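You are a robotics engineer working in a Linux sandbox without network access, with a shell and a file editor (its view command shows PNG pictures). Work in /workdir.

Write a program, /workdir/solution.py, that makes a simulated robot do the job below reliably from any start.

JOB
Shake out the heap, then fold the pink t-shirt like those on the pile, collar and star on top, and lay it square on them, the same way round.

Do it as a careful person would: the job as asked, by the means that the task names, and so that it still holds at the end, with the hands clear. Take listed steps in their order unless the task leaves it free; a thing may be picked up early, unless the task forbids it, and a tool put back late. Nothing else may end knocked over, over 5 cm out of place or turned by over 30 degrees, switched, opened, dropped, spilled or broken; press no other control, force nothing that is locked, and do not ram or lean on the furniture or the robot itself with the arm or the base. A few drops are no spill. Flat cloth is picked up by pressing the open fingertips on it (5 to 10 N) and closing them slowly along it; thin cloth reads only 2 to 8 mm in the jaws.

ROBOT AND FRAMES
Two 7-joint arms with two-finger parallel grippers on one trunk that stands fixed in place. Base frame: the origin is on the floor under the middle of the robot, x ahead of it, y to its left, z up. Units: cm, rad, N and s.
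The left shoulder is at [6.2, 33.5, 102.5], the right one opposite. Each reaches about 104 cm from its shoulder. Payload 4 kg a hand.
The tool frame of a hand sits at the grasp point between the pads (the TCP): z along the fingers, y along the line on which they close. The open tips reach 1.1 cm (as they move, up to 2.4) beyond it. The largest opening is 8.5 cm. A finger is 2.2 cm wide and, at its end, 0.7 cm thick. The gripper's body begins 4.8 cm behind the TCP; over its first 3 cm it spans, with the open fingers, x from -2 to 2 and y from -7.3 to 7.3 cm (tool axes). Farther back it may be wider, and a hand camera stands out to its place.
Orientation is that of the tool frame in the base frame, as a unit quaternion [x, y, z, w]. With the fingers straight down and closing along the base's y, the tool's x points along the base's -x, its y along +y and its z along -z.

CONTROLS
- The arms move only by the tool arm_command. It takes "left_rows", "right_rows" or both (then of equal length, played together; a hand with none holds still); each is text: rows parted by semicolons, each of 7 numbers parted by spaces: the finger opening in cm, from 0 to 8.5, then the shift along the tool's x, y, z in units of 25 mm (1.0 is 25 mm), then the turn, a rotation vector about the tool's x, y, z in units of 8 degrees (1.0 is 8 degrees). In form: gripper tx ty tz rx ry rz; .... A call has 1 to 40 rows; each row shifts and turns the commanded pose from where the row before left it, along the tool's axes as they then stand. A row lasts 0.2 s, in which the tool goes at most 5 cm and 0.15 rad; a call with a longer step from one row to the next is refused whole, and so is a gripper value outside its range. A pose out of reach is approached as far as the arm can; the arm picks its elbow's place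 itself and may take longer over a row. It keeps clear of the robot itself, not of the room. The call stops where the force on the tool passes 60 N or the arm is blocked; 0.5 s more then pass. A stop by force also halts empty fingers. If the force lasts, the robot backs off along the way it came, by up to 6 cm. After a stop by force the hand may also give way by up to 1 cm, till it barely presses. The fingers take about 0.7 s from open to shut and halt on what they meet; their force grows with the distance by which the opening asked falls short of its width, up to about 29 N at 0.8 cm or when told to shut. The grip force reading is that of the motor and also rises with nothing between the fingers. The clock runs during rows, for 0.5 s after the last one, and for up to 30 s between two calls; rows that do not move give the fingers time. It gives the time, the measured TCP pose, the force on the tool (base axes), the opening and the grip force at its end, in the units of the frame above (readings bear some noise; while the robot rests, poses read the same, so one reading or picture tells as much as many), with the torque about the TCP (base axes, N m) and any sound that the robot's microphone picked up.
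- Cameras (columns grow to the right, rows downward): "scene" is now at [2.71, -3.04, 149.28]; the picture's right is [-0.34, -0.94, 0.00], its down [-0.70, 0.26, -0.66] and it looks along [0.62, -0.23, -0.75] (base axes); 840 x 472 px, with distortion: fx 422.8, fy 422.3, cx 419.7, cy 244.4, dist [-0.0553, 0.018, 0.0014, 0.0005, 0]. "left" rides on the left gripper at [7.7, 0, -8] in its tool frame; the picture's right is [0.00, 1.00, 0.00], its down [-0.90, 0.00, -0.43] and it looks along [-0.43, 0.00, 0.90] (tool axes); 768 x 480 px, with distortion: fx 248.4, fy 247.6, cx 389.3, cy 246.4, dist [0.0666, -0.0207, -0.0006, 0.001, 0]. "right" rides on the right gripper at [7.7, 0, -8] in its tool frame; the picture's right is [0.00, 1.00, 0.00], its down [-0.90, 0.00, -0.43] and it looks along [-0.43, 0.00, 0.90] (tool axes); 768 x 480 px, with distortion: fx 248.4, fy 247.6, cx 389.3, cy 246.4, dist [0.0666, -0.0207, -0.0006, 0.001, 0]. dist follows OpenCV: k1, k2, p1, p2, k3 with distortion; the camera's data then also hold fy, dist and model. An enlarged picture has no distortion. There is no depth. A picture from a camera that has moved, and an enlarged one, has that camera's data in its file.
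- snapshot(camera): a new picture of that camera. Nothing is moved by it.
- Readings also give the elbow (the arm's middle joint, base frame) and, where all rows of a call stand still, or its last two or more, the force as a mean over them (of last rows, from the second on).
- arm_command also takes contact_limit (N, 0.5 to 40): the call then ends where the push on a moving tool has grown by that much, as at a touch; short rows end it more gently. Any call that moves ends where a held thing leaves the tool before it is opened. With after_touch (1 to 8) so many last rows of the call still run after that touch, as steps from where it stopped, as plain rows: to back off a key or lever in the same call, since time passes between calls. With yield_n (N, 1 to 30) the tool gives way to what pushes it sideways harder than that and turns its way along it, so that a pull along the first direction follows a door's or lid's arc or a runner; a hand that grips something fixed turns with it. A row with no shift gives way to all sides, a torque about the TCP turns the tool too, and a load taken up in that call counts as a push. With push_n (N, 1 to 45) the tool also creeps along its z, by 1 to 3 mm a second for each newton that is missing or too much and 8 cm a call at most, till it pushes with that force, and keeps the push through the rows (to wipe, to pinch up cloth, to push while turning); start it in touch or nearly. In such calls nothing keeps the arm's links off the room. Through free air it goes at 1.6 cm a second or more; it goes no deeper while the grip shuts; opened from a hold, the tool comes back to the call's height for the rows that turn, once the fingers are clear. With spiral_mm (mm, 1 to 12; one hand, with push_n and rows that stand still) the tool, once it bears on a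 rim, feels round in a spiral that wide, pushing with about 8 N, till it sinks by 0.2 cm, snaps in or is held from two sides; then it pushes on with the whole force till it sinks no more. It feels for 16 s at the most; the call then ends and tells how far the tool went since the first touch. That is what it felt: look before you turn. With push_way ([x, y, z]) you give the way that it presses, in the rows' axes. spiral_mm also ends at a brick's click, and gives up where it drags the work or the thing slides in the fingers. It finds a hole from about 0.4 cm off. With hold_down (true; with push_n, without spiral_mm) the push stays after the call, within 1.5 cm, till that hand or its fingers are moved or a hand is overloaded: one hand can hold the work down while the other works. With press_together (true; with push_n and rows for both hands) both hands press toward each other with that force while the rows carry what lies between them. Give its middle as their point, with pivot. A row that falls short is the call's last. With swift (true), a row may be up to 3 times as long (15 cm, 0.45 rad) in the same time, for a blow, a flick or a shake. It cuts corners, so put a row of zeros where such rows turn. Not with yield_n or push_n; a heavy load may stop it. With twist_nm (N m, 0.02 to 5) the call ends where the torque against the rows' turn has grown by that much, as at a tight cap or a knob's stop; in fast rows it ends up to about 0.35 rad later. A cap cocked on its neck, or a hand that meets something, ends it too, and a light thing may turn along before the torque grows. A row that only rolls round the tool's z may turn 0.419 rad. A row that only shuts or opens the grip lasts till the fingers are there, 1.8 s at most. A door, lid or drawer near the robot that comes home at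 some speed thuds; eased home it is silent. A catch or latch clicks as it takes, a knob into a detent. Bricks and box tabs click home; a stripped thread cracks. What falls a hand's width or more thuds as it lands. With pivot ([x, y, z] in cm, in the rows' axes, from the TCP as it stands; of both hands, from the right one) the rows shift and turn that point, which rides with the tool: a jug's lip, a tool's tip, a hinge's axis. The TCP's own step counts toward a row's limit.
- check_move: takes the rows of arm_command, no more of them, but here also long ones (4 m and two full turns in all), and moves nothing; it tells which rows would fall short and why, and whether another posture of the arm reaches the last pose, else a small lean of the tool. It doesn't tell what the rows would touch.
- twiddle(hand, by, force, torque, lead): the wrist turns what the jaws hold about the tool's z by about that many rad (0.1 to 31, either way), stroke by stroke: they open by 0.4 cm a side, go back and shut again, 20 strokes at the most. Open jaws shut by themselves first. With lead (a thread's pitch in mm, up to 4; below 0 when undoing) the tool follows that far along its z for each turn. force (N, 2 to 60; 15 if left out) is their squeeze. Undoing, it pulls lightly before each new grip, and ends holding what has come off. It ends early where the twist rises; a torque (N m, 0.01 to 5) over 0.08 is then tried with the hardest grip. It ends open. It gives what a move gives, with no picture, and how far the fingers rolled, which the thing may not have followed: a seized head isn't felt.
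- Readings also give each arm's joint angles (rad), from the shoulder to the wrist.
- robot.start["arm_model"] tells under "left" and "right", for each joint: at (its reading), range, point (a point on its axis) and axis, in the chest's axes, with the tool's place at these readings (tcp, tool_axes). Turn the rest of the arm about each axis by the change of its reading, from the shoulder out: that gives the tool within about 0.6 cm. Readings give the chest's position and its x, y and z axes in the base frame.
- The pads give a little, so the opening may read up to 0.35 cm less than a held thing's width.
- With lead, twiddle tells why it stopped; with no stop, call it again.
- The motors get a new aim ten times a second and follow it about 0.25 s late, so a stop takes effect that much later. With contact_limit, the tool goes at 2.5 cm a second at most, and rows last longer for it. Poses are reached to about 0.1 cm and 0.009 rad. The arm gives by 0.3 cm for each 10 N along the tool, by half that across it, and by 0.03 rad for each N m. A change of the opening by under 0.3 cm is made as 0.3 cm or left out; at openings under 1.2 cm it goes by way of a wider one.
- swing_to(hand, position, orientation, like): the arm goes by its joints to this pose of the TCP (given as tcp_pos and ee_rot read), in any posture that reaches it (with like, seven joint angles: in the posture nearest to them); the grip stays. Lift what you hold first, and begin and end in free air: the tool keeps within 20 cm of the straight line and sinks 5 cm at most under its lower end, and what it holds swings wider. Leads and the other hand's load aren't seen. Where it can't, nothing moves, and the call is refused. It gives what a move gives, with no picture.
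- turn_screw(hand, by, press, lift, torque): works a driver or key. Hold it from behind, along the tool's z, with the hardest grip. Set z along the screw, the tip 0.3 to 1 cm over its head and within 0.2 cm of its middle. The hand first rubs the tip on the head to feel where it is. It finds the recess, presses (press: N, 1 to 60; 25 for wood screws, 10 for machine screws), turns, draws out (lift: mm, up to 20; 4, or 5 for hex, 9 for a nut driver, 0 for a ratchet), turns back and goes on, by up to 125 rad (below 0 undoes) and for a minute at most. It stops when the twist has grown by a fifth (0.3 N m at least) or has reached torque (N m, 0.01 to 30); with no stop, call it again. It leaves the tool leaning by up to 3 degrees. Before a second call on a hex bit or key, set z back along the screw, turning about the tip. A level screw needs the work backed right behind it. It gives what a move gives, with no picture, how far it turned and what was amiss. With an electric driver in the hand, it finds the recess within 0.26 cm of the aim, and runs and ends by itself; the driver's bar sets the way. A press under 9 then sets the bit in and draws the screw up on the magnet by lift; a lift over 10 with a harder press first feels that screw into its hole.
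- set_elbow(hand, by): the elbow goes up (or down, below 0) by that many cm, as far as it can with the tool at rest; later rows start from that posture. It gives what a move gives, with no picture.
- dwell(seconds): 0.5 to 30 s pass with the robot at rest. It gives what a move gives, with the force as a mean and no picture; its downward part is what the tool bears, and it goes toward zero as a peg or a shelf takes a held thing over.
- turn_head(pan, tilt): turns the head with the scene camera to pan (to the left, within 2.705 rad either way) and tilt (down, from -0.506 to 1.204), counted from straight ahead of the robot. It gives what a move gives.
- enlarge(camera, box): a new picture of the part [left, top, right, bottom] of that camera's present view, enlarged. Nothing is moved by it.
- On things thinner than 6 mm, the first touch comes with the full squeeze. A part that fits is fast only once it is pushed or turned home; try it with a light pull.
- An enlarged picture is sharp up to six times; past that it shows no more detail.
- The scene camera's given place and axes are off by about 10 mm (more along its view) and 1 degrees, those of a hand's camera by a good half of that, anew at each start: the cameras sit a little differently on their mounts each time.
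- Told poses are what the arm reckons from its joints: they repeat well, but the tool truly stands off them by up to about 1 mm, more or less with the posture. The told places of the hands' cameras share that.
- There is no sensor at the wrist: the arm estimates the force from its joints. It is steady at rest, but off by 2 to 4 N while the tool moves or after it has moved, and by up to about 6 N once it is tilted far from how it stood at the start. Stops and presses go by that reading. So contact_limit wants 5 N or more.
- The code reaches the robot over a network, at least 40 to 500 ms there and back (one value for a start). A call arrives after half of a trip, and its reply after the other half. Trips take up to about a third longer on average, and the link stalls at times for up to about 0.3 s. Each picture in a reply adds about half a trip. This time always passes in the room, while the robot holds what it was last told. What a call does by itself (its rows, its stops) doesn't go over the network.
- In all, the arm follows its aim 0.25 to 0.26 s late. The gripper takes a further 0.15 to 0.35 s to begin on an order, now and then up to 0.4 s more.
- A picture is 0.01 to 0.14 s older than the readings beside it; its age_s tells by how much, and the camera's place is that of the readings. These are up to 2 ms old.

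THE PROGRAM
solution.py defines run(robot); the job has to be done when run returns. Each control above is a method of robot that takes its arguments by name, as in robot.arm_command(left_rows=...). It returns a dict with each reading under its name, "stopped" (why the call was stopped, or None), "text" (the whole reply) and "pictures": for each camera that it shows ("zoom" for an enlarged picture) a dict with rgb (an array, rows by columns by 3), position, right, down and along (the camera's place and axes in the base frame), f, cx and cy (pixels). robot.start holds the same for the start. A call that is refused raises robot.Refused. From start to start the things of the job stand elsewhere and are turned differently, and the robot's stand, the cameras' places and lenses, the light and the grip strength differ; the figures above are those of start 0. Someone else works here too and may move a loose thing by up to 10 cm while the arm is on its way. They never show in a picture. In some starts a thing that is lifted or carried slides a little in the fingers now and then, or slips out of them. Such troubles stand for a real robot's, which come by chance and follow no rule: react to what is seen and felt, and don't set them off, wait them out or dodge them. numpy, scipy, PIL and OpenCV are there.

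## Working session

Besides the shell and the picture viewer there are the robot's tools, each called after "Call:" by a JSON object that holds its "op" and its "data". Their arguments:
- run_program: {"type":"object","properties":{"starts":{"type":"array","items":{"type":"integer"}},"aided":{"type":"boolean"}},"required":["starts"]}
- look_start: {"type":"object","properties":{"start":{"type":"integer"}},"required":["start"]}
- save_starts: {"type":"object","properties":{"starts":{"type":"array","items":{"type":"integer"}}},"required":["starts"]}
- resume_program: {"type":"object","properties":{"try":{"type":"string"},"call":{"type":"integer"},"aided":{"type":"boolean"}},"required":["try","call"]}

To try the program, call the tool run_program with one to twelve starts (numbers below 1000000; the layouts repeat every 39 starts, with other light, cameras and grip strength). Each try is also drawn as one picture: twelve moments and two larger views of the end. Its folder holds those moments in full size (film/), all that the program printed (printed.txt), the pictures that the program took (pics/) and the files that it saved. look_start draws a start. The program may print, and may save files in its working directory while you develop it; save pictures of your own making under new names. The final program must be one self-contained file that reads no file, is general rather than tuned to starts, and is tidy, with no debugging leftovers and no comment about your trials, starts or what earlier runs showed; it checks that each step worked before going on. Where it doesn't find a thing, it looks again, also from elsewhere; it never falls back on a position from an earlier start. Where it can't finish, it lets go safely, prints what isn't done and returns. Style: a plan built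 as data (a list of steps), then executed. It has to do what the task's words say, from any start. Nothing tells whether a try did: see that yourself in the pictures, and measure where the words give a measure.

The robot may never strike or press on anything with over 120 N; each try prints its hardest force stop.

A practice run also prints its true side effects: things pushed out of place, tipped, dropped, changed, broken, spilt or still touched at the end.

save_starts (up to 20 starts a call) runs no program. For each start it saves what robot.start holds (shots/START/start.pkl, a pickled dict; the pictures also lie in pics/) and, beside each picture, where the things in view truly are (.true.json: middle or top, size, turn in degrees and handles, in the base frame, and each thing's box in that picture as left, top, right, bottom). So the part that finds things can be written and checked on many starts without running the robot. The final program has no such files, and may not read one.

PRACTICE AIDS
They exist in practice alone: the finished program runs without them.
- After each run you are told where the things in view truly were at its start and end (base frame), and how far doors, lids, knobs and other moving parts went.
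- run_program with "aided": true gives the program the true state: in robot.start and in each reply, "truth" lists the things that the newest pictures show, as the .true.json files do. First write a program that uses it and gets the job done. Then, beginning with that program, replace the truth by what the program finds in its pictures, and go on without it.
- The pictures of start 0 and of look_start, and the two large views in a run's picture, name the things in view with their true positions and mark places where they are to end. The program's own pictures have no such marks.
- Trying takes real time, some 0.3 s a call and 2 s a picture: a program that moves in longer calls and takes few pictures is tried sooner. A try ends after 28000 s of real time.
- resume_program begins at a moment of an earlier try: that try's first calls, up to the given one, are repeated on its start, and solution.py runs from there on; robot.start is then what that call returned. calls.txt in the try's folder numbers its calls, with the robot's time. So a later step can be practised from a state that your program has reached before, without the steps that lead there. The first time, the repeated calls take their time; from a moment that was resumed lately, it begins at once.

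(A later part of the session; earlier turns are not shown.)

```bash
cd /workdir; cat src/build.py; cat src/a_base.py
```

```text
import sys,re
s=''.join(open(f'/workdir/src/{n}.py').read() for n in ('a_base','b_see','c_job'))
if 'final' in sys.argv:
    s=''.join(l for l in s.splitlines(True) if not l.rstrip().endswith('#D'))
    s=re.sub(r'\n{4,}','\n\n\n',s); s=re.sub(r'\n\n\n(    def |    # -|    @)',r'\n\n\1',s)
open('/workdir/solution.py','w').write(s)
"""Shake out the pink t-shirt, fold it like those on the pile and lay it on them.

Lengths are in cm and angles in degrees, in the robot's base frame.
"""
import itertools
import os, time  #D
from collections import namedtuple

import cv2
import numpy as np
from scipy import ndimage, optimize
from scipy.spatial.transform import Rotation

HANDS = ("left", "right")
SIDE = {"left": 1, "right": -1}
OTHER = {"left": "right", "right": "left"}
UP = np.array([0.0, 0.0, 1.0])

# The fixed furniture: the table's top and front edge, the back of its free part,
# and the boxes (low corner, high corner) that the hands keep out of.
TABLE, FRONT, BACK = 77.0, 50.0, 93.5
EXTRACTOR = ((73.5, -58.0, TABLE), (95.0, -29.5, TABLE + 7))
MIRROR = ((83.0, 21.0, TABLE), (105.0, 70.0, TABLE + 55))
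SUNDRIES = ((BACK, -70.0, TABLE), (110.0, 70.0, TABLE + 5))

_log = open("log.txt", "w") if "runs" in os.getcwd() else None  #D
def log(*a): print(*[np.round(v, 2).tolist() if isinstance(v, (np.ndarray, float, np.floating)) else v for v in a], file=_log, flush=True)  #D
START = int(os.getcwd().split("start")[-1]) if _log else int(os.environ.get("START", 0))  #D


class Trouble(Exception):
    """A step has not had the result that it should have."""


# ---------------------------------------------------------------- geometry

def unit(vector):
    return np.asarray(vector, float) / max(np.linalg.norm(vector), 1e-9)


def way(angle):
    return np.array([np.cos(np.radians(angle)), np.sin(np.radians(angle))])


def bearing(vector):
    return float(np.degrees(np.arctan2(vector[1], vector[0])))


def wrap(angle):
    return (angle + 180) % 360 - 180


def distance(a, b):
    return np.linalg.norm(np.subtract(a, b), axis=-1)


class Frame(namedtuple("Frame", "origin angle")):
    """Axes on the table: along the angle, and to the left of it."""

    @property
    def along(self):
        return way(self.angle)

    @property
    def across(self):
        return way(self.angle + 90)

    def place(self, points):
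        return self.origin + np.asarray(points) @ np.array([self.along, self.across])

    def measure(self, points):
        return (np.asarray(points) - self.origin) @ np.array([self.along, self.across]).T


# ---------------------------------------------------------------- poses of the hands

Pose = namedtuple("Pose", "pos rot gap")
Leg = namedtuple("Leg", "poses pace")  # hand -> Pose, and the most cm in one row
FAST, BRISK, GENTLE = 12.0, 6.0, 3.0
UPPER_ARM, FOREARM, WRIST_TO_TCP, WRIST_REACH = 42.1, 31.4, 31.0, 70.5


def shoulder(hand):
    return np.array([6.2, 33.5 * SIDE[hand], 102.5])


def aimed(fingers, camera_side):
    """The tool's orientation from the way its fingers point and the side its camera is on."""
    z = unit(fingers)
    x = unit(camera_side - (camera_side @ z) * z)
    return Rotation.from_matrix(np.column_stack([x, np.cross(z, x), z]))


def slanted(heading, lean, tilt=0.0):
    """Fingers that lean from straight down towards the heading, and tilt to the left of it."""
    return np.r_[np.tan(np.radians(lean)) * way(heading) + np.tan(np.radians(tilt)) * way(heading + 90), -1]


def facing(heading, lean, tilt=0.0):
    return aimed(slanted(heading, lean, tilt), np.r_[way(heading), 0])


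def tips_at(xy, z, rot, gap=0.0):
    """The pose with the middle of the finger tips over xy and their lowest corner at z."""
    length = np.sqrt(5.7 ** 2 - (gap / 2 - 0.55) ** 2) - 3.3
    x_axis, y_axis, z_axis = rot.as_matrix().T
    drop = 1.1 * abs(x_axis[2]) + (gap / 2 + 0.7) * abs(y_axis[2])
    return Pose(np.r_[xy, z + drop] - length * z_axis, rot, gap)


def raised(pose, height):
    return pose._replace(pos=pose.pos + height * UP)


def wrist(pose):
    return pose.pos - pose.rot.apply([0, 0, WRIST_TO_TCP])


def elbow(hand, pose):
    line = wrist(pose) - shoulder(hand)
    span = min(np.linalg.norm(line), UPPER_ARM + FOREARM)
    along = (UPPER_ARM ** 2 - FOREARM ** 2 + span ** 2) / (2 * span)
    lift = np.sqrt(max(UPPER_ARM ** 2 - along ** 2, 0))
    line = unit(line)
    return shoulder(hand) + along * line + lift * unit(UP - line[2] * line)


def in_reach(hand, pose):
    return distance(wrist(pose), shoulder(hand)) < WRIST_REACH


def across_chest(hand, pose):
    """Whether the arm would have to reach so far to the other side that it meets the trunk."""
    return SIDE[hand] * bearing(wrist(pose) - shoulder(hand)) < -42


def reaching(hand, xy, z, fingers, camera_side, gap=0.0):
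    """Like tips_at, but the fingers swing away from the shoulder as far as reach demands."""
    outward = unit(np.r_[xy, z] - shoulder(hand))
    for share in np.arange(0, 4, 0.04):
        pose = tips_at(xy, z, aimed(unit(fingers) + share * outward, camera_side), gap)
        if in_reach(hand, pose):
            break
    return pose


def carrying(hand, xy, z, heading, lean, tilt=0.0):
    return reaching(hand, xy, z, slanted(heading, lean, tilt), np.r_[way(heading), 0])


# Balls (x, y, z, radius) in the tool's frame that cover the gripper, its camera and the wrist.
HALF_HAND = np.array([(0, 2.3, 1.2, 1.3), (0, 2, -1, 1.6), (0, 3.9, -3.4, 1.4), (0, 4, -6, 2.4), (7.7, 3, -9.5, 2.3)])
HAND_BALLS = np.vstack([HALF_HAND, HALF_HAND * (1, -1, 1, 1), *((0, 0, -back, 4.7) for back in (11, 16, 21, 26, 31))])


def balls(hand, pose):
    centres = np.vstack([pose.pos + pose.rot.apply(HAND_BALLS[:, :3]), np.linspace(wrist(pose), elbow(hand, pose), 7)])
    return centres, np.r_[HAND_BALLS[:, 3], np.full(7, 5.2)]


def gap_between(first, second):
    return (distance(first[0][:, None], second[0]) - first[1][:, None] - second[1]).min()


def gap_to_boxes(body, boxes):
    centres, radii = body
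    return min((distance(centres, np.clip(centres, low, high)) - radii).min() for low, high in boxes)


def between(start, end, share):
    turn = (start.rot.inv() * end.rot).as_rotvec()
    return Pose(start.pos + share * (end.pos - start.pos), start.rot * Rotation.from_rotvec(share * turn), end.gap)


def clearance(start, legs):
    """The least distance between the two arms on their way through the legs."""
    least = np.inf
    for leg in legs:
        end = {**start, **leg.poses}
        for share in np.linspace(0.125, 1, 8):
            least = min(least, gap_between(*(balls(h, between(start[h], end[h], share)) for h in HANDS)))
        start = end
    return least


class Arms:
    """Plays legs of motion, and keeps track of the poses that the robot was told."""

    def __init__(self, robot):
        self.robot = robot
        self.reading = robot.start
        self.told = {hand: self.measured(hand, min(robot.start[hand + "_finger_gap"], 8.5)) for hand in HANDS}
        self.count = 0  #D

    def call(self, control, **arguments):
        began = time.time()  #D
        reply = getattr(self.robot, control)(**arguments)
        if "left_tcp_pos" in reply:
            self.reading = reply
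        self.count += 1  #D
        for q in (reply.get("truth") or []) if reply.get("pictures") else []:  #D
            if q["name"] == "pink t-shirt": log("  T", self.count, arguments.get("camera"), q["own_corners"], q["neck"], q["lies_open"], q["top_z"], {k: v for k, v in q.items() if k not in ("name", "own_corners", "neck", "lies_open", "top_z", "box", "centre")})  #D
        if control not in ("snapshot", "enlarge"): log(f"#{self.count} t={reply.get('time_s')} n={next((len(v.split(';')) for k, v in arguments.items() if 'rows' in k), 0)} real={time.time() - began:.0f} {(reply.get('stopped') or '')[:70]}", *(f"{h[0]}:{reply.get(h + '_tcp_pos')} g{reply.get(h + '_finger_gap')} F{reply.get(h + '_contact_force')} q{reply.get(h + '_joint angles')[5:]}" for h in HANDS if h + "_rows" in arguments))  #D
        else: log("  P", self.count, control, arguments.get("camera"))  #D
        return reply

    def measured(self, hand, gap):
        return Pose(np.array(self.reading[hand + "_tcp_pos"], float), Rotation.from_quat(self.reading[hand + "_ee_rot"]), gap)

    def holding(self):
        return [hand for hand in HANDS if self.told[hand].gap == 0 and self.reading[hand + "_finger_gap"] > 0.1]

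    def rows(self, leg, hands):
        goals = {hand: leg.poses.get(hand, self.told[hand]) for hand in hands}
        turns = {hand: (self.told[hand].rot.inv() * goals[hand].rot).as_rotvec() for hand in hands}
        length = max(max(distance(goals[hand].pos, self.told[hand].pos), np.linalg.norm(turns[hand]) / 0.033) for hand in hands)
        count = max(1, int(np.ceil(length / leg.pace)))
        for index in range(count):
            row = {}
            for hand in hands:
                start, turn = self.told[hand], turns[hand] / count
                shift = (start.rot * Rotation.from_rotvec(turn * index)).inv().apply(goals[hand].pos - start.pos) / count
                row[hand] = np.r_[goals[hand].gap, shift / 2.5, np.degrees(turn) / 8]
            yield row
        self.told.update(goals)

    def play(self, legs, **options):
        """Runs the legs; False if the robot stopped on the way."""
        hands = [hand for hand in HANDS if any(hand in leg.poses for leg in legs)]
        rows = [row for leg in legs for row in self.rows(leg, hands)]
        for first in range(0, len(rows), 40):
            part = rows[first:first + 40]
            texts = {hand + "_rows": ";".join(" ".join(f"{value:.4f}" for value in row[hand]) for row in part) for hand in hands}
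            swift = any(np.linalg.norm(row[hand][1:4]) > 1.99 or np.linalg.norm(row[hand][4:]) > 1.07 for row in part for hand in hands)
            reply = self.call("arm_command", **texts, **options, **({"swift": True} if swift else {}))
            stopped = reply["stopped"] or "out of reach" in reply["text"]
            if stopped:
                break
        missed = max(distance(self.measured(hand, 0).pos, self.told[hand].pos) for hand in hands)
        if missed > 1.1 and "contact_limit" not in options or "out of reach" in reply["text"]: log("   MISSED", missed, {h: np.round(self.told[h].pos, 1).tolist() for h in hands}, [l for l in reply["text"].splitlines() if "reach" in l])  #D
        twist = max((self.measured(h, 0).rot.inv() * self.told[h].rot).magnitude() for h in hands)  #D
        if twist > 0.05: log("   TWIST", twist)  #D
        if stopped or missed > 2.5:
            for hand in hands:
                shut = self.reading[hand + "_finger_gap"] < 2
                self.told[hand] = self.measured(hand, 0.0 if shut else min(self.reading[hand + "_finger_gap"], 8.5))
            return False
        return True

    def move(self, legs):
        if not self.play(legs):
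            raise Trouble("an arm stopped on its way, or the cloth slipped")

    def swing(self, hand, pose, like):
        """Takes the hand to the pose by the arm's joints, into a posture like the given one."""
        self.call("swing_to", hand=hand, position=pose.pos.tolist(), orientation=pose.rot.as_quat().tolist(), like=like)
        log("SWING", hand, self.reading[hand + "_joint angles"], self.reading[hand + "_tcp_pos"])  #D
        self.told[hand] = self.measured(hand, self.told[hand].gap)

    def route(self, start, goals):
        """Legs to the goals: both arms at once, or one after the other where they would meet."""
        orders = [[Leg(goals, FAST)]]
        if len(goals) == 2:
            orders += [[Leg({hand: goals[hand]}, FAST) for hand in order] for order in (HANDS, HANDS[::-1])]
        return max(orders, key=lambda legs: min(clearance(start, legs), 4.0))

    def look(self, camera):
        return self.call("snapshot", camera=camera)["pictures"][camera]
```

```bash
cd /workdir; cat src/b_see.py
```

```text
# ---------------------------------------------------------------- pictures

CELL = 0.25
GRID = np.stack(np.meshgrid(np.arange(40, 100, CELL), np.arange(-60, 60, CELL), indexing="ij"), -1)


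def axes(picture):
    return np.array([picture["right"], picture["down"], picture["along"]], float).T


def remounted(picture, error):
    """The picture with its camera shifted by error[:3] and turned by error[3:] hundredths of a radian."""
    right, down, along = (axes(picture) @ Rotation.from_rotvec(error[3:] / 100).as_matrix()).T
    return dict(picture, position=picture["position"] + axes(picture) @ error[:3], right=right, down=down, along=along)


def pixels(picture, points):
    local = (points - np.asarray(picture["position"])) @ axes(picture)
    depth = np.maximum(local[..., 2], 1e-3)
    x, y = local[..., 0] / depth, local[..., 1] / depth
    r2 = np.minimum(x * x + y * y, 4)
    k1, k2, p1, p2 = picture["dist"][:4]
    radial = 1 + k1 * r2 + k2 * r2 * r2
    column = picture["cx"] + picture["f"] * (x * radial + 2 * p1 * x * y + p2 * (r2 + 2 * x * x))
    row = picture["cy"] + picture["fy"] * (y * radial + p1 * (r2 + 2 * y * y) + 2 * p2 * x * y)
    return np.where((r2 > 3.6)[..., None], -1e4, np.stack([column, row], -1)).astype(np.float32)


def sample(picture, points):
    """The colours that the picture shows at a grid of points in space; black where it doesn't see them."""
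    return cv2.remap(picture["rgb"], pixels(picture, points), None, cv2.INTER_LINEAR)


def from_above(picture, z):
    return sample(picture, np.dstack([GRID, np.full(GRID.shape[:2], z)]))


def colours(rgb):
    """Masks of the shirts' pink and of the stars' cream."""
    hue, saturation, value = cv2.split(cv2.cvtColor(cv2.GaussianBlur(rgb, (0, 0), 1).astype(np.float32) / 255, cv2.COLOR_RGB2HSV))
    hue = wrap(hue)
    return ((hue > -55) & (hue < 6) & (saturation > 0.22) & (value > 0.12),
            (hue > 22) & (hue < 80) & (saturation > 0.08) & (saturation < 0.5) & (value > 0.3))


def morphed(mask, operation, radius):
    size = 2 * round(radius / CELL) + 1
    return cv2.morphologyEx(mask.astype(np.uint8), operation, cv2.getStructuringElement(cv2.MORPH_ELLIPSE, (size, size))) > 0


def blobs(mask, least):
    """The mask's connected parts of at least that area, the largest first."""
    labels, _ = ndimage.label(mask)
    areas = np.bincount(labels.ravel())[1:] * CELL ** 2
    return [labels == index + 1 for index in np.argsort(-areas) if areas[index] >= least]


def area(mask):
    return mask.sum() * CELL ** 2


def mount_error(pictures):
    """How a hand's camera sits off its told place, from the points that its pictures have in common."""
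    found = []
    for picture in pictures:
        grey = cv2.resize(cv2.cvtColor(from_above(picture, TABLE), cv2.COLOR_RGB2GRAY), None, fx=2, fy=2, interpolation=cv2.INTER_CUBIC)
        keys, looks = cv2.SIFT_create(1500, contrastThreshold=0.015).detectAndCompute(grey, cv2.erode(np.uint8(grey > 0), np.ones((9, 9))))
        spots = GRID[0, 0] + (np.array([key.pt[::-1] for key in keys]).reshape(-1, 2) - 0.5) / 2 * CELL
        found.append(((np.c_[spots, np.full(len(spots), TABLE)] - picture["position"]) @ axes(picture), looks))
    matches = []
    for i, j in itertools.combinations(range(len(pictures)), 2):
        if min(len(found[i][0]), len(found[j][0])) > 1:
            pairs = cv2.BFMatcher().knnMatch(found[i][1], found[j][1], k=2)
            pairs = [best for best, second in pairs if best.distance < 0.78 * second.distance]
            matches.append((i, j, found[i][0][[pair.queryIdx for pair in pairs]], found[j][0][[pair.trainIdx for pair in pairs]]))

    def misses(error):
        """By how much the two rays of each match miss each other."""
        cameras = [remounted(picture, error) for picture in pictures]
        normals = [(np.cross(a @ axes(cameras[i]).T, b @ axes(cameras[j]).T), cameras[j]["position"] - cameras[i]["position"])
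                   for i, j, a, b in matches]
        return np.concatenate([[]] + [normal @ base / (np.linalg.norm(normal, axis=1) + 1e-6) for normal, base in normals])

    def residuals(error, scale):
        miss = misses(error)[near] / scale
        return np.r_[np.sign(miss) * np.sqrt(np.log1p(miss ** 2)), error[:3] / 0.5, error[3:]]

    error = np.zeros(6)
    near = abs(misses(error)) < 3
    for scale in (1.0, 0.4, 0.15):
        error = optimize.least_squares(residuals, error, args=(scale,)).x
    log("mount", error, near.sum(), (abs(misses(error)) < 0.25).sum())  #D
    if (abs(misses(error)) < 0.25).sum() < 40:
        raise Trouble("the camera's pictures have too little in common")
    return error


def trace(corners, spacing):
    corners = np.array(corners, float)
    sides = [np.linspace(a, b, max(1, round(distance(a, b) / spacing)), endpoint=False) for a, b in zip(corners, corners[1:])]
    return np.concatenate(sides + [corners[-1:]])


def patch(downs, acrosses):
    return np.array(list(itertools.product(downs, acrosses)), float)


# Parts of a flat t-shirt, as (down from the collar, across): a stretch of its outline, points that
# lie within it, and the misfit up to which an outline counts as showing that part.
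Pattern = namedtuple("Pattern", "line body limit")
LENGTH, HALF_WIDTH, COLLAR_TIPS = 44.5, 15.3, 1.0
NECKLINE = [(4.6, -13.6), (0.3, -5.2), (1.4, -2), (1.4, 2), (0.3, 5.2), (4.6, 13.6)]
HEM = Pattern(trace([(30, -HALF_WIDTH), (LENGTH, -HALF_WIDTH), (LENGTH, HALF_WIDTH), (30, HALF_WIDTH)], 1.5),
              patch((27, 32, 37, 42), (-12, -6, 0, 6, 12)), 0.55)
SLEEVE = Pattern(trace([(5.5, -15), *NECKLINE[1:], (11.5, 24.7), (19.8, 19), (18.6, 15.5), (26, 15.5)], 1.2),
                 np.vstack([patch((7, 11), (-10, -5, 0, 5, 10)), patch((15, 19), (0, 6, 12))]), 0.5)
NECK = Pattern(trace(NECKLINE, 0.7), patch((8, 12), (-6, 0, 6)), 0.4)
TOPS = (SLEEVE, Pattern(SLEEVE.line * (1, -1), SLEEVE.body * (1, -1), SLEEVE.limit),
        Pattern(trace([(7.5, -18), *NECKLINE, (7.5, 18)], 1.0), patch((8, 12), (-12, -6, 0, 6, 12)), 0.36))


class Outline:
    """A piece of cloth as seen from above."""

    def __init__(self, pink, cream=False):
        self.mask = ndimage.binary_fill_holes(pink)
        self.star = area(self.mask & ~pink & cream) > 0.7
        self.points = GRID[self.mask]
        self.depths = CELL * np.where(self.mask, ndimage.distance_transform_edt(self.mask) - 0.5,
                                      0.5 - ndimage.distance_transform_edt(~self.mask))
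        contour = max(cv2.findContours(self.mask.astype(np.uint8), cv2.RETR_EXTERNAL, cv2.CHAIN_APPROX_NONE)[0], key=len)
        self.rim = GRID[contour[:, 0, 1], contour[:, 0, 0]]

    def depth(self, points):
        """How far the points lie within the outline."""
        cells = np.moveaxis((np.asarray(points) - GRID[0, 0]) / CELL, -1, 0)
        return ndimage.map_coordinates(self.depths, cells, order=1, mode="nearest")

    def edge(self, point, direction):
        """How far it is from the point to the outline, going in that direction."""
        steps = np.arange(0, 60, 0.1)
        return steps[np.argmax(self.depth(point + steps[:, None] * direction) < 0)]

    def misfits(self, pattern, trials):
        """The pattern's misfit, as a share of its limit, in each trial frame (x, y, angle in thirds)."""
        x, y, turn = np.atleast_2d(trials).T[..., None]
        cos, sin = np.cos(np.radians(3 * turn)), np.sin(np.radians(3 * turn))
        line, body = (self.depth(np.stack([x + cos * a - sin * b, y + sin * a + cos * b], -1)) for a, b in (pattern.line.T, pattern.body.T))
        return (np.minimum(abs(line), 3).mean(1) + np.clip(1 - body, 0, 3).mean(1)) / pattern.limit

    def fit(self, pattern, frame):
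        """The least misfit of the pattern near that frame, and the frame that has it."""
        start = np.r_[frame.origin, frame.angle / 3]
        best = optimize.minimize(lambda trial: self.misfits(pattern, trial)[0], start, method="Nelder-Mead",
                                 options=dict(initial_simplex=start + np.eye(4, 3), xatol=0.05, fatol=0.004))
        return best.fun, Frame(best.x[:2], wrap(3 * best.x[2]))

    def matches(self, pattern, about=None):
        """The best fits of the pattern all round the outline: turned every way, or about as given."""
        angles = np.arange(0, 360, 6.0) if about is None else about + np.arange(-18, 19, 6.0)
        anchors = np.array([Frame(0, angle).place(pattern.line[len(pattern.line) // 2]) for angle in angles])
        trials = np.concatenate([np.c_[point - anchors, angles / 3] for point in self.rim[::5]])
        starts = []
        for trial in trials[np.argsort(self.misfits(pattern, trials))[:40]]:
            if all(distance(trial, start) > 5 for start in starts):
                starts.append(trial)
        return sorted((self.fit(pattern, Frame(start[:2], 3 * start[2])) for start in starts[:3]), key=lambda fit: fit[0])

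    def box(self):
        """The rectangle that its sides follow: a frame in the middle that runs away from the robot, length and width."""
        slope_x, slope_y = np.gradient(ndimage.gaussian_filter(self.mask.astype(float), 1 / CELL))
        slopes = slope_x + 1j * slope_y
        frame = Frame(self.points.mean(0), np.degrees(np.angle((slopes ** 4).sum())) / 4)
        half = np.percentile(abs(frame.measure(self.points)), 95, axis=0)
        shares = np.linspace(-0.7, 0.7, 9)
        far, near = (np.median([self.edge(frame.place((0, share * half[1])), sign * frame.along) for share in shares]) for sign in (1, -1))
        left, right = (np.median([self.edge(frame.place((share * half[0], 0)), sign * frame.across) for share in shares]) for sign in (1, -1))
        return Frame(frame.place(((far - near) / 2, (left - right) / 2)), frame.angle), far + near, left + right

    def near(self, point, depth=1.3):
        """The place nearest to the point where the fingers can press the cloth on the table."""
        places = self.points[(self.depths[self.mask] >= depth) & (self.points[:, 0] > FRONT + 2)]
        if not len(places):
            raise Trouble("no part of the shirt lies on the table")
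        return places[np.argmin(distance(places, point))]

    def corner(self, point, inward):
        """The place to pinch the corner that lies about at the point."""
        close = distance(self.rim, point) < distance(self.rim, point).min() + 4
        return self.near(self.rim[close][np.argmin(self.rim[close] @ inward)] + 2.0 * inward, 1.0)

    def straight(self, first, second):
        """Whether an edge of the cloth runs along the line between two pinching places."""
        return abs(self.depth(np.linspace(first, second, 15)) - 1.2).max() < 1.5

    def tips(self):
        """The outline's corners, the sharpest first, each as a place to pinch it and the way into the cloth."""
        cover = np.array([(distance(self.points, point) < 4.5).sum() for point in self.rim[::2]]) * CELL ** 2 / (np.pi * 4.5 ** 2)
        corners = []
        for index in np.argsort(cover):
            point = self.rim[::2][index]
            if (cover[index] < 0.38 or len(corners) < 2) and all(distance(point, other) > 6 for other in corners):
                corners.append(point)
        inwards = [unit(self.points[distance(self.points, point) < 5].mean(0) - point) for point in corners]
        return [(self.near(point + 2.2 * inward, 0.8), inward) for point, inward in zip(corners, inwards)]


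# The frame has its origin in the middle of the top shirt and runs towards the collar.
Pile = namedtuple("Pile", "frame length width top star rim")


def starred_blob(picture, z):
    """The squarest pink thing on the table with a star on it, and that star, as masks; or None."""
    pink, _ = colours(from_above(picture, z))
    found = []
    for blob in blobs(pink & (GRID[..., 0] < MIRROR[0][0] + 2), 250):
        whole = ndimage.binary_fill_holes(blob)
        squareness = area(whole) / np.prod(cv2.minAreaRect(np.float32(GRID[whole]))[1])
        stars = blobs(whole & ~blob, 20)
        if stars and squareness > 0.76:
            found.append((squareness, whole, stars[0]))
    return max(found, key=lambda thing: thing[0])[1:] if found else None


def find_pile(beside, above):
    """The pile in two pictures, or None. Its top is at the height where they agree on the place of its star."""
    heights = TABLE + 2, TABLE + 6
    views = [starred_blob(picture, z) for z in heights for picture in (beside, above)]
    if not all(views):
        return None
    stars = [GRID[star].mean(0) for _, star in views]
    low, high = stars[0] - stars[1], stars[2] - stars[3]
    top = heights[0] + (heights[1] - heights[0]) * (low @ (low - high)) / ((low - high) @ (low - high))
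    found = starred_blob(above, top - 1)
    if not found:
        return None
    outline, star = Outline(found[0]), GRID[found[1]].mean(0)
    frame, length, width = outline.box()
    log("pile", frame.origin, frame.angle, length, width, top, "star", frame.measure(star), area(found[1]))  #D
    return Pile(frame, length, width, top, star, outline.rim)


def pile_corners(pile, margin=0.0):
    return pile.frame.place(patch((-1, 1), (-1, 1)) * (pile.length / 2 + margin, pile.width / 2 + margin))


def stacked_neatly(before, after, margin):
    """Whether the pile has grown by a shirt that lies like the one below it, with nothing sticking out."""
    edges = abs(before.frame.measure(pile_corners(after)) - before.frame.measure(pile_corners(before))).max()
    size = max(abs(after.length - before.length), abs(after.width - before.width))
    along, across = after.frame.measure(after.rim).T
    sticks_out = max(abs(across).max() - after.width / 2, -along.min() - after.length / 2, along.max() - after.length / 2 - COLLAR_TIPS)
    star = abs(before.frame.measure(after.star) - before.frame.measure(before.star))
    log("NEAT? rise", after.top - before.top, "edges", edges, "size", after.length - before.length, after.width - before.width, "sticks", sticks_out, "star", before.frame.measure(after.star) - before.frame.measure(before.star), "centre", before.frame.measure(after.frame.origin), "turn", after.frame.angle - before.frame.angle)  #D
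    rise = after.top - before.top
    return rise > 1.0 and max(rise - 4.7, edges - 2.3, size - 2.3, sticks_out - 1.4, star[0] - 5.5, star[1] - 2.2) < -margin


def pile_shadow(pile, picture):
    """What the pile covers of the table in a picture, as a mask."""
    corners = pile_corners(pile, 1.0)
    eye = np.asarray(picture["position"])
    cast = eye[:2] + (corners - eye[:2]) * (eye[2] - TABLE) / (eye[2] - pile.top)
    cells = np.int32(np.rint((np.vstack([corners, cast]) - GRID[0, 0]) / CELL))[:, ::-1]
    return cv2.fillConvexPoly(np.zeros(GRID.shape[:2], np.uint8), cv2.convexHull(np.ascontiguousarray(cells)), 1) > 0


def find_shirt(picture, pile, height=0.5):
    """The outline of the loose shirt, or None."""
    pink, cream = colours(from_above(picture, TABLE + height))
    x, y = GRID[..., 0], GRID[..., 1]
    pink &= ~pile_shadow(pile, picture) & (x < BACK + 2)
    pink &= ~((x > EXTRACTOR[0][0]) & (y < EXTRACTOR[1][1])) & ~((x > MIRROR[0][0]) & (y > MIRROR[0][1]))
    found = blobs(morphed(pink, cv2.MORPH_OPEN, 0.3), 100)
    return Outline(found[0], cream) if found else None


def hanging(picture, tips):
    """How far the cloth hangs below the finger tips (a list of points), and whether its star shows."""
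    x, y, z = np.mean(tips, axis=0)
    half = np.ptp(np.array(tips)[:, 1]) / 2 + (3 if len(tips) == 2 else 12)
    ys, zs = np.meshgrid(np.arange(y - half, y + half, CELL), np.arange(z + 3, TABLE - 5, -CELL))
    pink, cream = colours(sample(picture, np.dstack([np.full_like(ys, x), ys, zs])))
    found = blobs(morphed(pink, cv2.MORPH_OPEN, 0.75), 60)
    if not found:
        return 0.0, False
    flanked = np.maximum.accumulate(found[0], axis=1) & np.maximum.accumulate(found[0][:, ::-1], axis=1)[:, ::-1]
    top = np.argmax(found[0][:, abs(ys[0] - y) < 8].mean(axis=1) > 0.5)
    star = flanked & cream & (abs(ys - y) < 8) & (zs < zs[top, 0]) & (zs > zs[found[0]].min() + 4)
    return z - zs[found[0]].min(), bool(blobs(morphed(star, cv2.MORPH_OPEN, 0.75), 8))
```

```bash
cd /workdir; sed -n 1,370p src/c_job.py
```

```text
# ---------------------------------------------------------------- the job

# The jaws start round xy + slide with that gap and meet at xy, with their lowest corner at z.
Pinch = namedtuple("Pinch", "xy rot gap slide z")
HOVER = TABLE + 10
HANG_X = 64.0
HEM_X = BACK - 1.3
# How far within an edge the outer and the inner finger start and where they meet, and the hand's tilt.
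Bite = namedtuple("Bite", "outer inner meet tilt")
SIDE_BITES = (Bite(-1.4, 2.3, 2.3, 2), Bite(0.8, 4.5, 4.5, 0))
HEM_BITES = {"left": (Bite(-0.6, 3.4, 3.1, 1), Bite(0.4, 4.2, 3.1, 0)), "right": (Bite(0.4, 4.2, 2.3, 0), Bite(1.1, 4.9, 3.0, 0))}
FOLD_BITE = 3.8
TIME_ALLOWED = 1000.0
# The way of the hem over the fold: share of the way, height, pitch and tilt of the hands, and how far they spread.
# They come together as the hem swings over and part as it lands, which keeps its corners tucked in.
HEM_PATH = ((0, 1.8, 5, 50, 0.4), (0.03, 3.8, 20, 50, 0.4), (0.12, 7, 50, 50, 0.3), (0.3, 12.5, 80, 52, 0.3), (0.5, 15.5, 100, 55, -0.5),
            (0.7, 13.5, 125, 60, -2), (0.85, 8.5, 138, 60, -2.4), (0.92, 6.2, 141, 58, -0.4), (0.98, 4, 143, 55, 1.3), (1, 2.6, 143, 50, 2.2))
EASY_POSTURE = {"left": [0.3, 0.45, 0.0, 1.2, 0.0, 1.5, 0.5], "right": [0.0, 0.4, 0.0, 1.25, 0.0, 1.5, 0.7]}
CORNER_FOLD, FOLD_GRIP, FOLD_ROUND = 6.0, 6.0, 2.8
HIGHEST_COST = 9.0


def centred_pinch(xy, heading, lean, z=TABLE):
    """Both fingers press on the cloth and gather it."""
    lowest_edge = 1.1 * np.cos(np.radians(lean)) * np.clip(lean / 10, -1, 1)
    return Pinch(xy + lowest_edge * way(heading), facing(heading, lean), 4.0, np.zeros(2), z)


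def edge_pinch(edge, outward, rot, bite, z):
    """The inner finger holds the cloth down while the outer one brings the edge in."""
    return Pinch(edge - bite.meet * outward, rot, bite.inner - bite.outer, (bite.meet - (bite.inner + bite.outer) / 2) * outward, z)


def opened(pinch, height=0.0):
    return tips_at(pinch.xy + pinch.slide, pinch.z + height, pinch.rot, pinch.gap)


def arc(count):
    """For a turn of half a circle: the share of the way gone, the share of the height, and the angle."""
    return [((1 - np.cos(angle)) / 2, np.sin(angle), angle) for angle in np.linspace(0, np.pi, count + 1)[1:]]


class Job:
    def __init__(self, robot):
        self.arms = Arms(robot)
        self.errors = {}  # hand -> how its camera sits off its told place
        self.pile = None
        self.folded_length = self.folded_width = None  # of the shirts on the pile
        self.seen = None  # the newest picture of the table from above
        self.shirt = None  # the shirt's outline in it
        self.frame = None  # from the collar to the hem of the spread shirt
        self.laid = None  # the angle from collar to hem at which it was last laid down, if known
        self.let_go_at = []
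        self.misses = 0  # pinches in a row that caught nothing
        self.holds = []  # how the shirt was held up so far
        self.stacked = False
        self.margin = 0.4  # by how much the first fold has to be neater than needed, as it can still be done again
        self.chance = np.random.default_rng(0)

    def attempt(self, action):
        """Carries the action out; after a mishap, lets go of the shirt and looks at it anew."""
        for _ in range(4):
            try:
                return action(self)
            except (Trouble, self.arms.robot.Refused) as trouble:
                print("Setback:", trouble)
                log("TROUBLE", trouble); self.peek()  #D
                action = Job.let_go

    # ------------------------------------------------------------ places

    @property
    def pile_edge(self):
        return pile_corners(self.pile)[:, 1].min() - 0.5

    @property
    def middle(self):
        """The y at which the spread shirt has room on both sides."""
        return np.clip((EXTRACTOR[1][1] + self.pile_edge) / 2, EXTRACTOR[1][1] + 24, EXTRACTOR[1][1] + 26.5)

    @property
    def lane(self):
        """The line on which the shirt is spread; it slants where a sleeve would come too close to the pile."""
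        angle = np.clip(1.5 * (self.middle + 23.5 - self.pile_edge), 0, 8)
        return Frame(np.array([HEM_X - angle / 4, self.middle]) - HEM_X * way(angle), angle)

    @property
    def fold(self):
        """How far from the middle line the sides are folded."""
        return self.folded_width / 2 - 0.7

    def parked(self, hand):
        return tips_at((50, -5 + 40 * SIDE[hand]), TABLE + 33, facing(-20 * SIDE[hand], 20), 8.5)

    def rising(self):
        """Legs that take low hands straight up."""
        low = {hand: pose for hand, pose in self.arms.told.items() if pose.pos[2] < HOVER + 3}
        return [Leg({hand: raised(pose, HOVER + 6 - pose.pos[2]) for hand, pose in low.items()}, FAST)] if low else []

    def going(self, goals, first=()):
        """The first legs, then legs that take the hands to the goals."""
        start = dict(self.arms.told)
        for leg in first:
            start.update(leg.poses)
        return [*first, *self.arms.route(start, goals)]

    # ------------------------------------------------------------ looking

    def picture(self, hand="left"):
        return remounted(self.arms.look(hand), self.errors[hand])

    def view(self, pose, first=()):
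        self.arms.move(self.going({"left": pose, "right": self.parked("right")}, first) + [Leg({}, FAST)])
        return self.picture()

    def survey(self, first=()):
        """Plays the first legs, then looks for the shirt from above; if need be, from other places."""
        self.shirt = None
        for spot, heading in (((58, -4), -15), ((56, -12), -40), ((54, 22), 0)):
            self.seen = self.view(tips_at(spot, TABLE + 38, facing(heading, 25), 8.5), first)
            self.follow_pile()
            if self.outline(0.5):
                log("SURVEY", area(self.shirt.mask), self.shirt.points.min(0), self.shirt.points.max(0))  #D
                return
            first = ()

    def follow_pile(self):
        """Measures the pile anew if the survey shows that it has been moved."""
        found = starred_blob(self.seen, self.pile.top)
        if found and 2 < distance(GRID[found[1]].mean(0), self.pile.star) < 14:
            log("PILE MOVED")  #D
            pile = self.measure_pile()
            if pile and abs(pile.top - self.pile.top) < 1:
                self.pile = pile

    def outline(self, height):
        """Takes the shirt's outline from the newest survey, with its edges that high over the table."""
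        self.shirt = find_shirt(self.seen, self.pile, height)
        return self.shirt

    def look_round(self):
        """Sets the hands' cameras right, and finds the pile and the heap."""
        self.arms.call("turn_head", pan=-0.1, tilt=0.72)
        pictures = {hand: [self.arms.look(hand)] for hand in HANDS}
        for hand in HANDS[::-1]:
            self.arms.swing(hand, tips_at((52, -9 + 29 * SIDE[hand]), TABLE + 31, facing(-45 * SIDE[hand], 0), 8.5), EASY_POSTURE[hand])
        tour = (((56, 18, 0, 15), (56, -14, 0, 15)), ((56, 34, 15, 15), (58, 2, 40, 25)), ((58, -2, -15, 25), (52, -36, 20, 20)))
        for stops in (None, *tour):
            if stops:
                self.arms.move([Leg({hand: tips_at((x, y), TABLE + 31, facing(heading, lean), 8.5)
                                     for hand, (x, y, heading, lean) in zip(HANDS, stops)}, FAST), Leg({}, FAST)])
            for hand in HANDS:
                pictures[hand].append(self.arms.look(hand))
        self.errors = {hand: mount_error(pictures[hand]) for hand in HANDS}
        views = [remounted(picture, self.errors["left"]) for picture in pictures["left"]]
        self.pile = find_pile(views[2], views[3]) or find_pile(views[4], views[2])
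        if not self.pile:
            raise Trouble("the pile is not in view")
        self.folded_length, self.folded_width = self.pile.length, self.pile.width
        self.survey()

    def measure_pile(self, first=()):
        """Plays the first legs, then measures the pile as it now is; None if no star shows on it."""
        return find_pile(*(self.view(tips_at(self.pile.frame.origin - (3, aside), self.pile.top + 27, facing(0, 15), 8.5), legs)
                           for aside, legs in ((14, first), (0, ()))))

    def peek(self):  #D
        self.arms.call("enlarge", camera="scene", box=[130, 170, 570, 440])  #D

    def tips(self, hand):
        pose = self.arms.told[hand]
        return pose.pos + pose.rot.apply([0, 0, 2.4])

    def hang(self):
        length, star = hanging(self.arms.look("scene"), [self.tips(hand) for hand in self.arms.holding()])
        log("HANG", length, star)  #D
        return length, star

    # ------------------------------------------------------------ pinching and letting go

    def pinch_choices(self, hand, xy, heading):
        """Pinches at xy that the arm can make, each with its cost; the best face along the heading."""
        outward, corners = bearing(xy - shoulder(hand)[:2]), pile_corners(self.pile)
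        boxes = (EXTRACTOR, MIRROR, SUNDRIES, (np.r_[corners.min(0), TABLE], np.r_[corners.max(0), self.pile.top]))
        choices = []
        for turn in range(-135, 136, 15):
            for lean in (10, 0, -10, -20, -30, 20, 30, 35, 40, 45, 50, 55, 60):
                pinch = centred_pinch(xy, outward + turn, lean)
                pose = opened(pinch)
                if in_reach(hand, pose) and in_reach(hand, opened(pinch, HOVER - TABLE)) and not across_chest(hand, pose):
                    body = balls(hand, pose)
                    room = gap_to_boxes(body, boxes)
                    if room > 0.4 and abs(outward + turn) < 115:
                        askew = abs(outward + turn - heading)
                        choices.append(((askew / 55) ** 2 + (max(abs(lean) - 15, 0) / 25) ** 2 + abs(turn) / 200 + 2 * max(1.5 - room, 0), pinch, body))
                    if lean >= 20:
                        break
        return choices

    def pair_pinches(self, points):
        """Shares two places out between the hands, with the arms clear of each other and the cloth not to be twisted."""
        near, far = sorted(points, key=lambda point: point[0])
        crosswise = abs(far[1] - near[1]) > 0.5 * (far[0] - near[0])
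        left_is_far = far[1] > near[1] if crosswise else far[1] + near[1] > -16
        left, right = (far, near) if left_is_far else (near, far)
        heading = wrap(bearing(left - right) - 90)
        lefts, rights = (sorted(self.pinch_choices(hand, xy, heading - 5 * SIDE[hand]), key=lambda choice: choice[0])[:30]
                         for hand, xy in zip(HANDS, (left, right)))
        pairs = [(a[0] + b[0] + max(8 - gap_between(a[2], b[2]), 0) ** 2 / 3, a[1], b[1]) for a in lefts for b in rights]
        cost, *pinches = min(pairs, key=lambda pair: pair[0], default=(np.inf, None, None))
        return cost, dict(zip(HANDS, pinches))

    def pinch(self, pinches, waiting=None):
        """Presses the open fingers on the cloth and closes them; a hand that is not needed waits in the given pose, or aside."""
        log("PINCH", {h: (np.round(p.xy, 1).tolist(), np.round(p.rot.apply([0, 0, 1]), 2).tolist(), round(bearing(p.rot.apply([1, 0, 0])))) for h, p in pinches.items()})  #D
        legs = self.going({hand: opened(pinches[hand], HOVER - TABLE) if hand in pinches else waiting or self.parked(hand) for hand in HANDS})
        legs += [Leg({hand: opened(pinch, height) for hand, pinch in pinches.items()}, FAST) for height in (3.5, 1.3, 0.4, -0.05)]
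        widest = max(pinch.gap for pinch in pinches.values())
        gaps = np.r_[np.linspace(widest, 1.3, round(widest / 0.9)), 0, 0, 0]
        for index, (before, gap) in enumerate(zip(gaps, gaps[1:])):
            slid, rub = max(1 - before / widest, 0.05), 0.12 * (index in (0, 2))
            legs.append(Leg({hand: tips_at(pinch.xy + (1 - slid) * pinch.slide + rub * pinch.rot.apply([1, 0, 0])[:2], pinch.z - 0.05, pinch.rot, gap)
                             for hand, pinch in pinches.items()}, FAST))
        self.arms.move(legs)
        if max(self.arms.reading[hand + "_finger_gap"] for hand in pinches) > 1.0:
            self.arms.call("dwell", seconds=0.5)
        self.misses += 1
        self.check_hold(pinches)
        self.misses = 0

    def check_hold(self, hands):
        if set(hands) - set(self.arms.holding()):
            raise Trouble("a hand has no cloth in it")

    def releasing(self, poses, sweeps=None, gap=3.5):
        """Legs that open the hands where they are, stroke the cloth by the sweeps, and rise."""
        self.let_go_at = [(pose.pos + pose.rot.apply([0, 0, 2.4]))[:2] for pose in poses.values()]
        spread = {hand: raised(pose, gap / 2 * abs(pose.rot.apply([0, 1, 0])[2]) + 0.15)._replace(gap=gap) for hand, pose in poses.items()}
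        legs = [Leg({}, FAST), Leg(spread, FAST), Leg({}, FAST), Leg({}, FAST), Leg({}, FAST)]
        if sweeps:
            spread = {hand: pose._replace(pos=pose.pos + np.r_[sweeps[hand], 0.3]) for hand, pose in spread.items()}
            legs.append(Leg(spread, 1.5))
        low = {hand: pose for hand, pose in spread.items() if pose.pos[2] < HOVER + 15}
        return legs + [Leg({hand: raised(pose, height) for hand, pose in low.items()}, FAST) for height in (2.5, 11)]

    def lay(self, legs, sweeps=None):
        """Plays the legs, lets go at their end and looks at the shirt."""
        ends = {}
        for leg in legs:
            ends.update(leg.poses)
        self.survey(legs + self.releasing(ends, sweeps))

    def let_go(self):
        """Lays down whatever the hands hold, opens them and looks at the shirt."""
        if not self.pile:
            return
        holding = self.arms.holding()
        low = all(self.tips(hand)[2] < TABLE + 8 and self.tips(hand)[0] > FRONT for hand in holding)
        if len(holding) == 1 and not low:
            return self.shake_and_trail(holding[0])
        if holding and not low:
            return self.lay_backwards(max(distance(*(self.tips(hand) for hand in HANDS)), 14), 30)
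        shut = {hand: pose for hand, pose in self.arms.told.items() if pose.gap < 2}
        self.survey(self.releasing(shut) if shut else self.rising())

    # ------------------------------------------------------------ shaking out and spreading

    def shake_and_trail(self, hand):
        """Shakes the shirt from one hand, and trails it out along the table."""
        other, start = OTHER[hand], self.pile_edge - 9

        def at(y, height, lean=35):
            return Leg({hand: carrying(hand, (62, y), TABLE + height, -25 * SIDE[hand], lean)}, FAST)

        aside = tips_at((46, -5 + 46 * SIDE[other]), TABLE + 33, facing(-20 * SIDE[other], 20), 8.5)
        free = {other: raised(self.arms.told[other], max(HOVER + 2 - self.arms.told[other].pos[2], 0))._replace(gap=4.0)}
        lift = max(TABLE + 14 - self.tips(hand)[2], 0)
        legs = [Leg({hand: raised(self.arms.told[hand], lift / 4)}, FAST), Leg({hand: raised(self.arms.told[hand], lift), **free}, FAST)]
        legs.append(Leg({**at(-8, 50).poses, other: aside}, FAST))
        self.arms.move(legs + [at(-8, height) for height in (38, 50, 38, 50)] + [Leg({}, FAST)] * 2)
        self.check_hold([hand])
        self.holds.append("one hand")
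        self.laid = None
        length = np.clip(self.hang()[0], 24, 48)
        end = max(start - length, -40 if hand == "right" else -28)
        stops = ((start, length + 1, 35), (start - 1, length - 3, 35), ((start + end) / 2, length / 2 - 3, 15), (end + 3, 3, 5), (end, 0.6, 5))
        self.lay([at(*stop)._replace(pace=8.0) for stop in stops])

    def shake_out(self):
        """Lifts the heap by its top and shakes it; then again by the corner that hung lowest."""
        if not self.on_table():
            return self.fetch()
        if self.holds:
            return self.shake_by_corner()
        heap = self.outline(4.0)
        self.pinch({"right": centred_pinch(heap.near(heap.points.mean(0) + self.chance.uniform(-1, 1, 2)), 20, 0, TABLE + 2.8)})
        self.shake_and_trail("right")

    def shaken_out(self):
        return len(self.holds) >= 2

    def on_table(self):
        """Whether the shirt was seen, and not in the air in front of the table."""
        return self.outline(0.5) and self.shirt.points[:, 0].min() > FRONT - 8

    def fetch(self):
        """Looks again for a shirt that was not seen on the table, and takes it off the pile if it lies there."""
        self.survey()
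        if self.shirt and not self.on_table():
            raise Trouble("the shirt has caught on a hand, or is off the table")
        if not self.shirt:
            pile = self.measure_pile()
            if pile and pile.top < self.pile.top + 1:
                raise Trouble("the shirt is not in view")
            self.pinch({"left": centred_pinch(self.pile.frame.origin - (3, 0), 0, 0, self.pile.top + 0.8)})
            self.shake_and_trail("left")

    def shake_by_corner(self):
        """Lifts the shirt by the corner farthest from where it was held, and shakes it."""
        held = self.let_go_at or [self.shirt.points.mean(0)]
        places = [*self.shirt.tips(), (self.shirt.near(self.shirt.points.mean(0)), way(0))]
        choices = [(cost - distance(xy, held).min() / 5 + 2 * (hand == "left") + self.chance.uniform(0, 0.5), hand, pinch) for xy, inward in places
                   for hand in HANDS for cost, pinch, _ in self.pinch_choices(hand, xy, wrap(2 * bearing(inward)) / 2)]
        if not choices:
            raise Trouble("the shirt is out of reach")
        _, hand, pinch = min(choices, key=lambda choice: choice[0])
        self.pinch({hand: pinch})
        self.shake_and_trail(hand)

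    def abreast(self, span, x, height, lean, pace=FAST, lane=None):
        """A leg to where the hands hold the shirt side by side."""
        leftmost = MIRROR[0][1] - 8.5 if lane else min(MIRROR[0][1] - 9.5, self.pile_edge - 5)
        lane = lane or Frame(np.array([0, self.middle]), 0)
        aside = max(lane.place((x, span / 2))[1] - leftmost, 0)
        for lean in range(lean, 80, 2):
            poses = {hand: tips_at(lane.place((x, SIDE[hand] * span / 2 - aside)), TABLE + height, facing(lane.angle - 15 * SIDE[hand], lean))
                     for hand in HANDS}
            if all(in_reach(hand, pose) for hand, pose in poses.items()):
                break
        return Leg(poses, pace)

    def hold_up(self, pinches, slack, widest, height):
        """Lifts the shirt with both hands, draws it taut and shakes it. Gives its span, its length and whether the star shows."""
        self.pinch(pinches)
        self.laid = None
        lifts = [Leg({hand: raised(self.arms.told[hand], lift) for hand in HANDS}, FAST) for lift in (3, 12)]
        self.arms.move(lifts + [self.abreast(slack, HANG_X, height, 25, 10.0)] + [Leg({}, FAST)])
        self.check_hold(HANDS)
        self.arms.play([self.abreast(widest, HANG_X, height, 25, 1.0)], contact_limit=5)
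        span = self.tips("left")[1] - self.tips("right")[1] - 1.0
        log("SPAN", span)  #D
        shake = [self.abreast(span - 1, HANG_X, height + step, 25) for step in (-8, 3, -8)]
        self.arms.move(shake + [self.abreast(span, HANG_X, height, 25)] + [Leg({}, FAST)] * 2)
        self.check_hold(HANDS)
        return span, *self.hang()

    def lay_backwards(self, span, length, lane=None):
        """Lays the hanging shirt down towards the robot."""
        near = FRONT + (4.5 if length > 33 else 8)
        far = min(BACK - 3, near + length + 7)
        stops = ((far, length + 2, 25), (far, length, 25), (far - 3, length - 3.5, 25), ((far + near) / 2, length / 2 - 2, 25), (near + 1.5, 2, 5), (near, 0.4, 5))
        self.lay([self.abreast(span, *stop, BRISK, lane) for stop in stops])

    def lay_forwards(self, span):
        """Lowers the shirt in front of the table and draws it over the edge, so that it comes to lie smooth."""
        stops = ((FRONT - 7, 45, 10), (FRONT - 7, 16, 0), (FRONT + 5, 9, 0), (HEM_X - 10, 3, 10), (HEM_X - 2.5, 1, 20), (HEM_X - 2, 0.3, 20))
        self.lay([self.abreast(span, *stop, BRISK + 1, self.lane) for stop in stops])

    def lay_sideways(self, span, length, by_hem):
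        """Lays the shirt down a quarter turned, with the hem to the left, so that the hands can change sides."""
```

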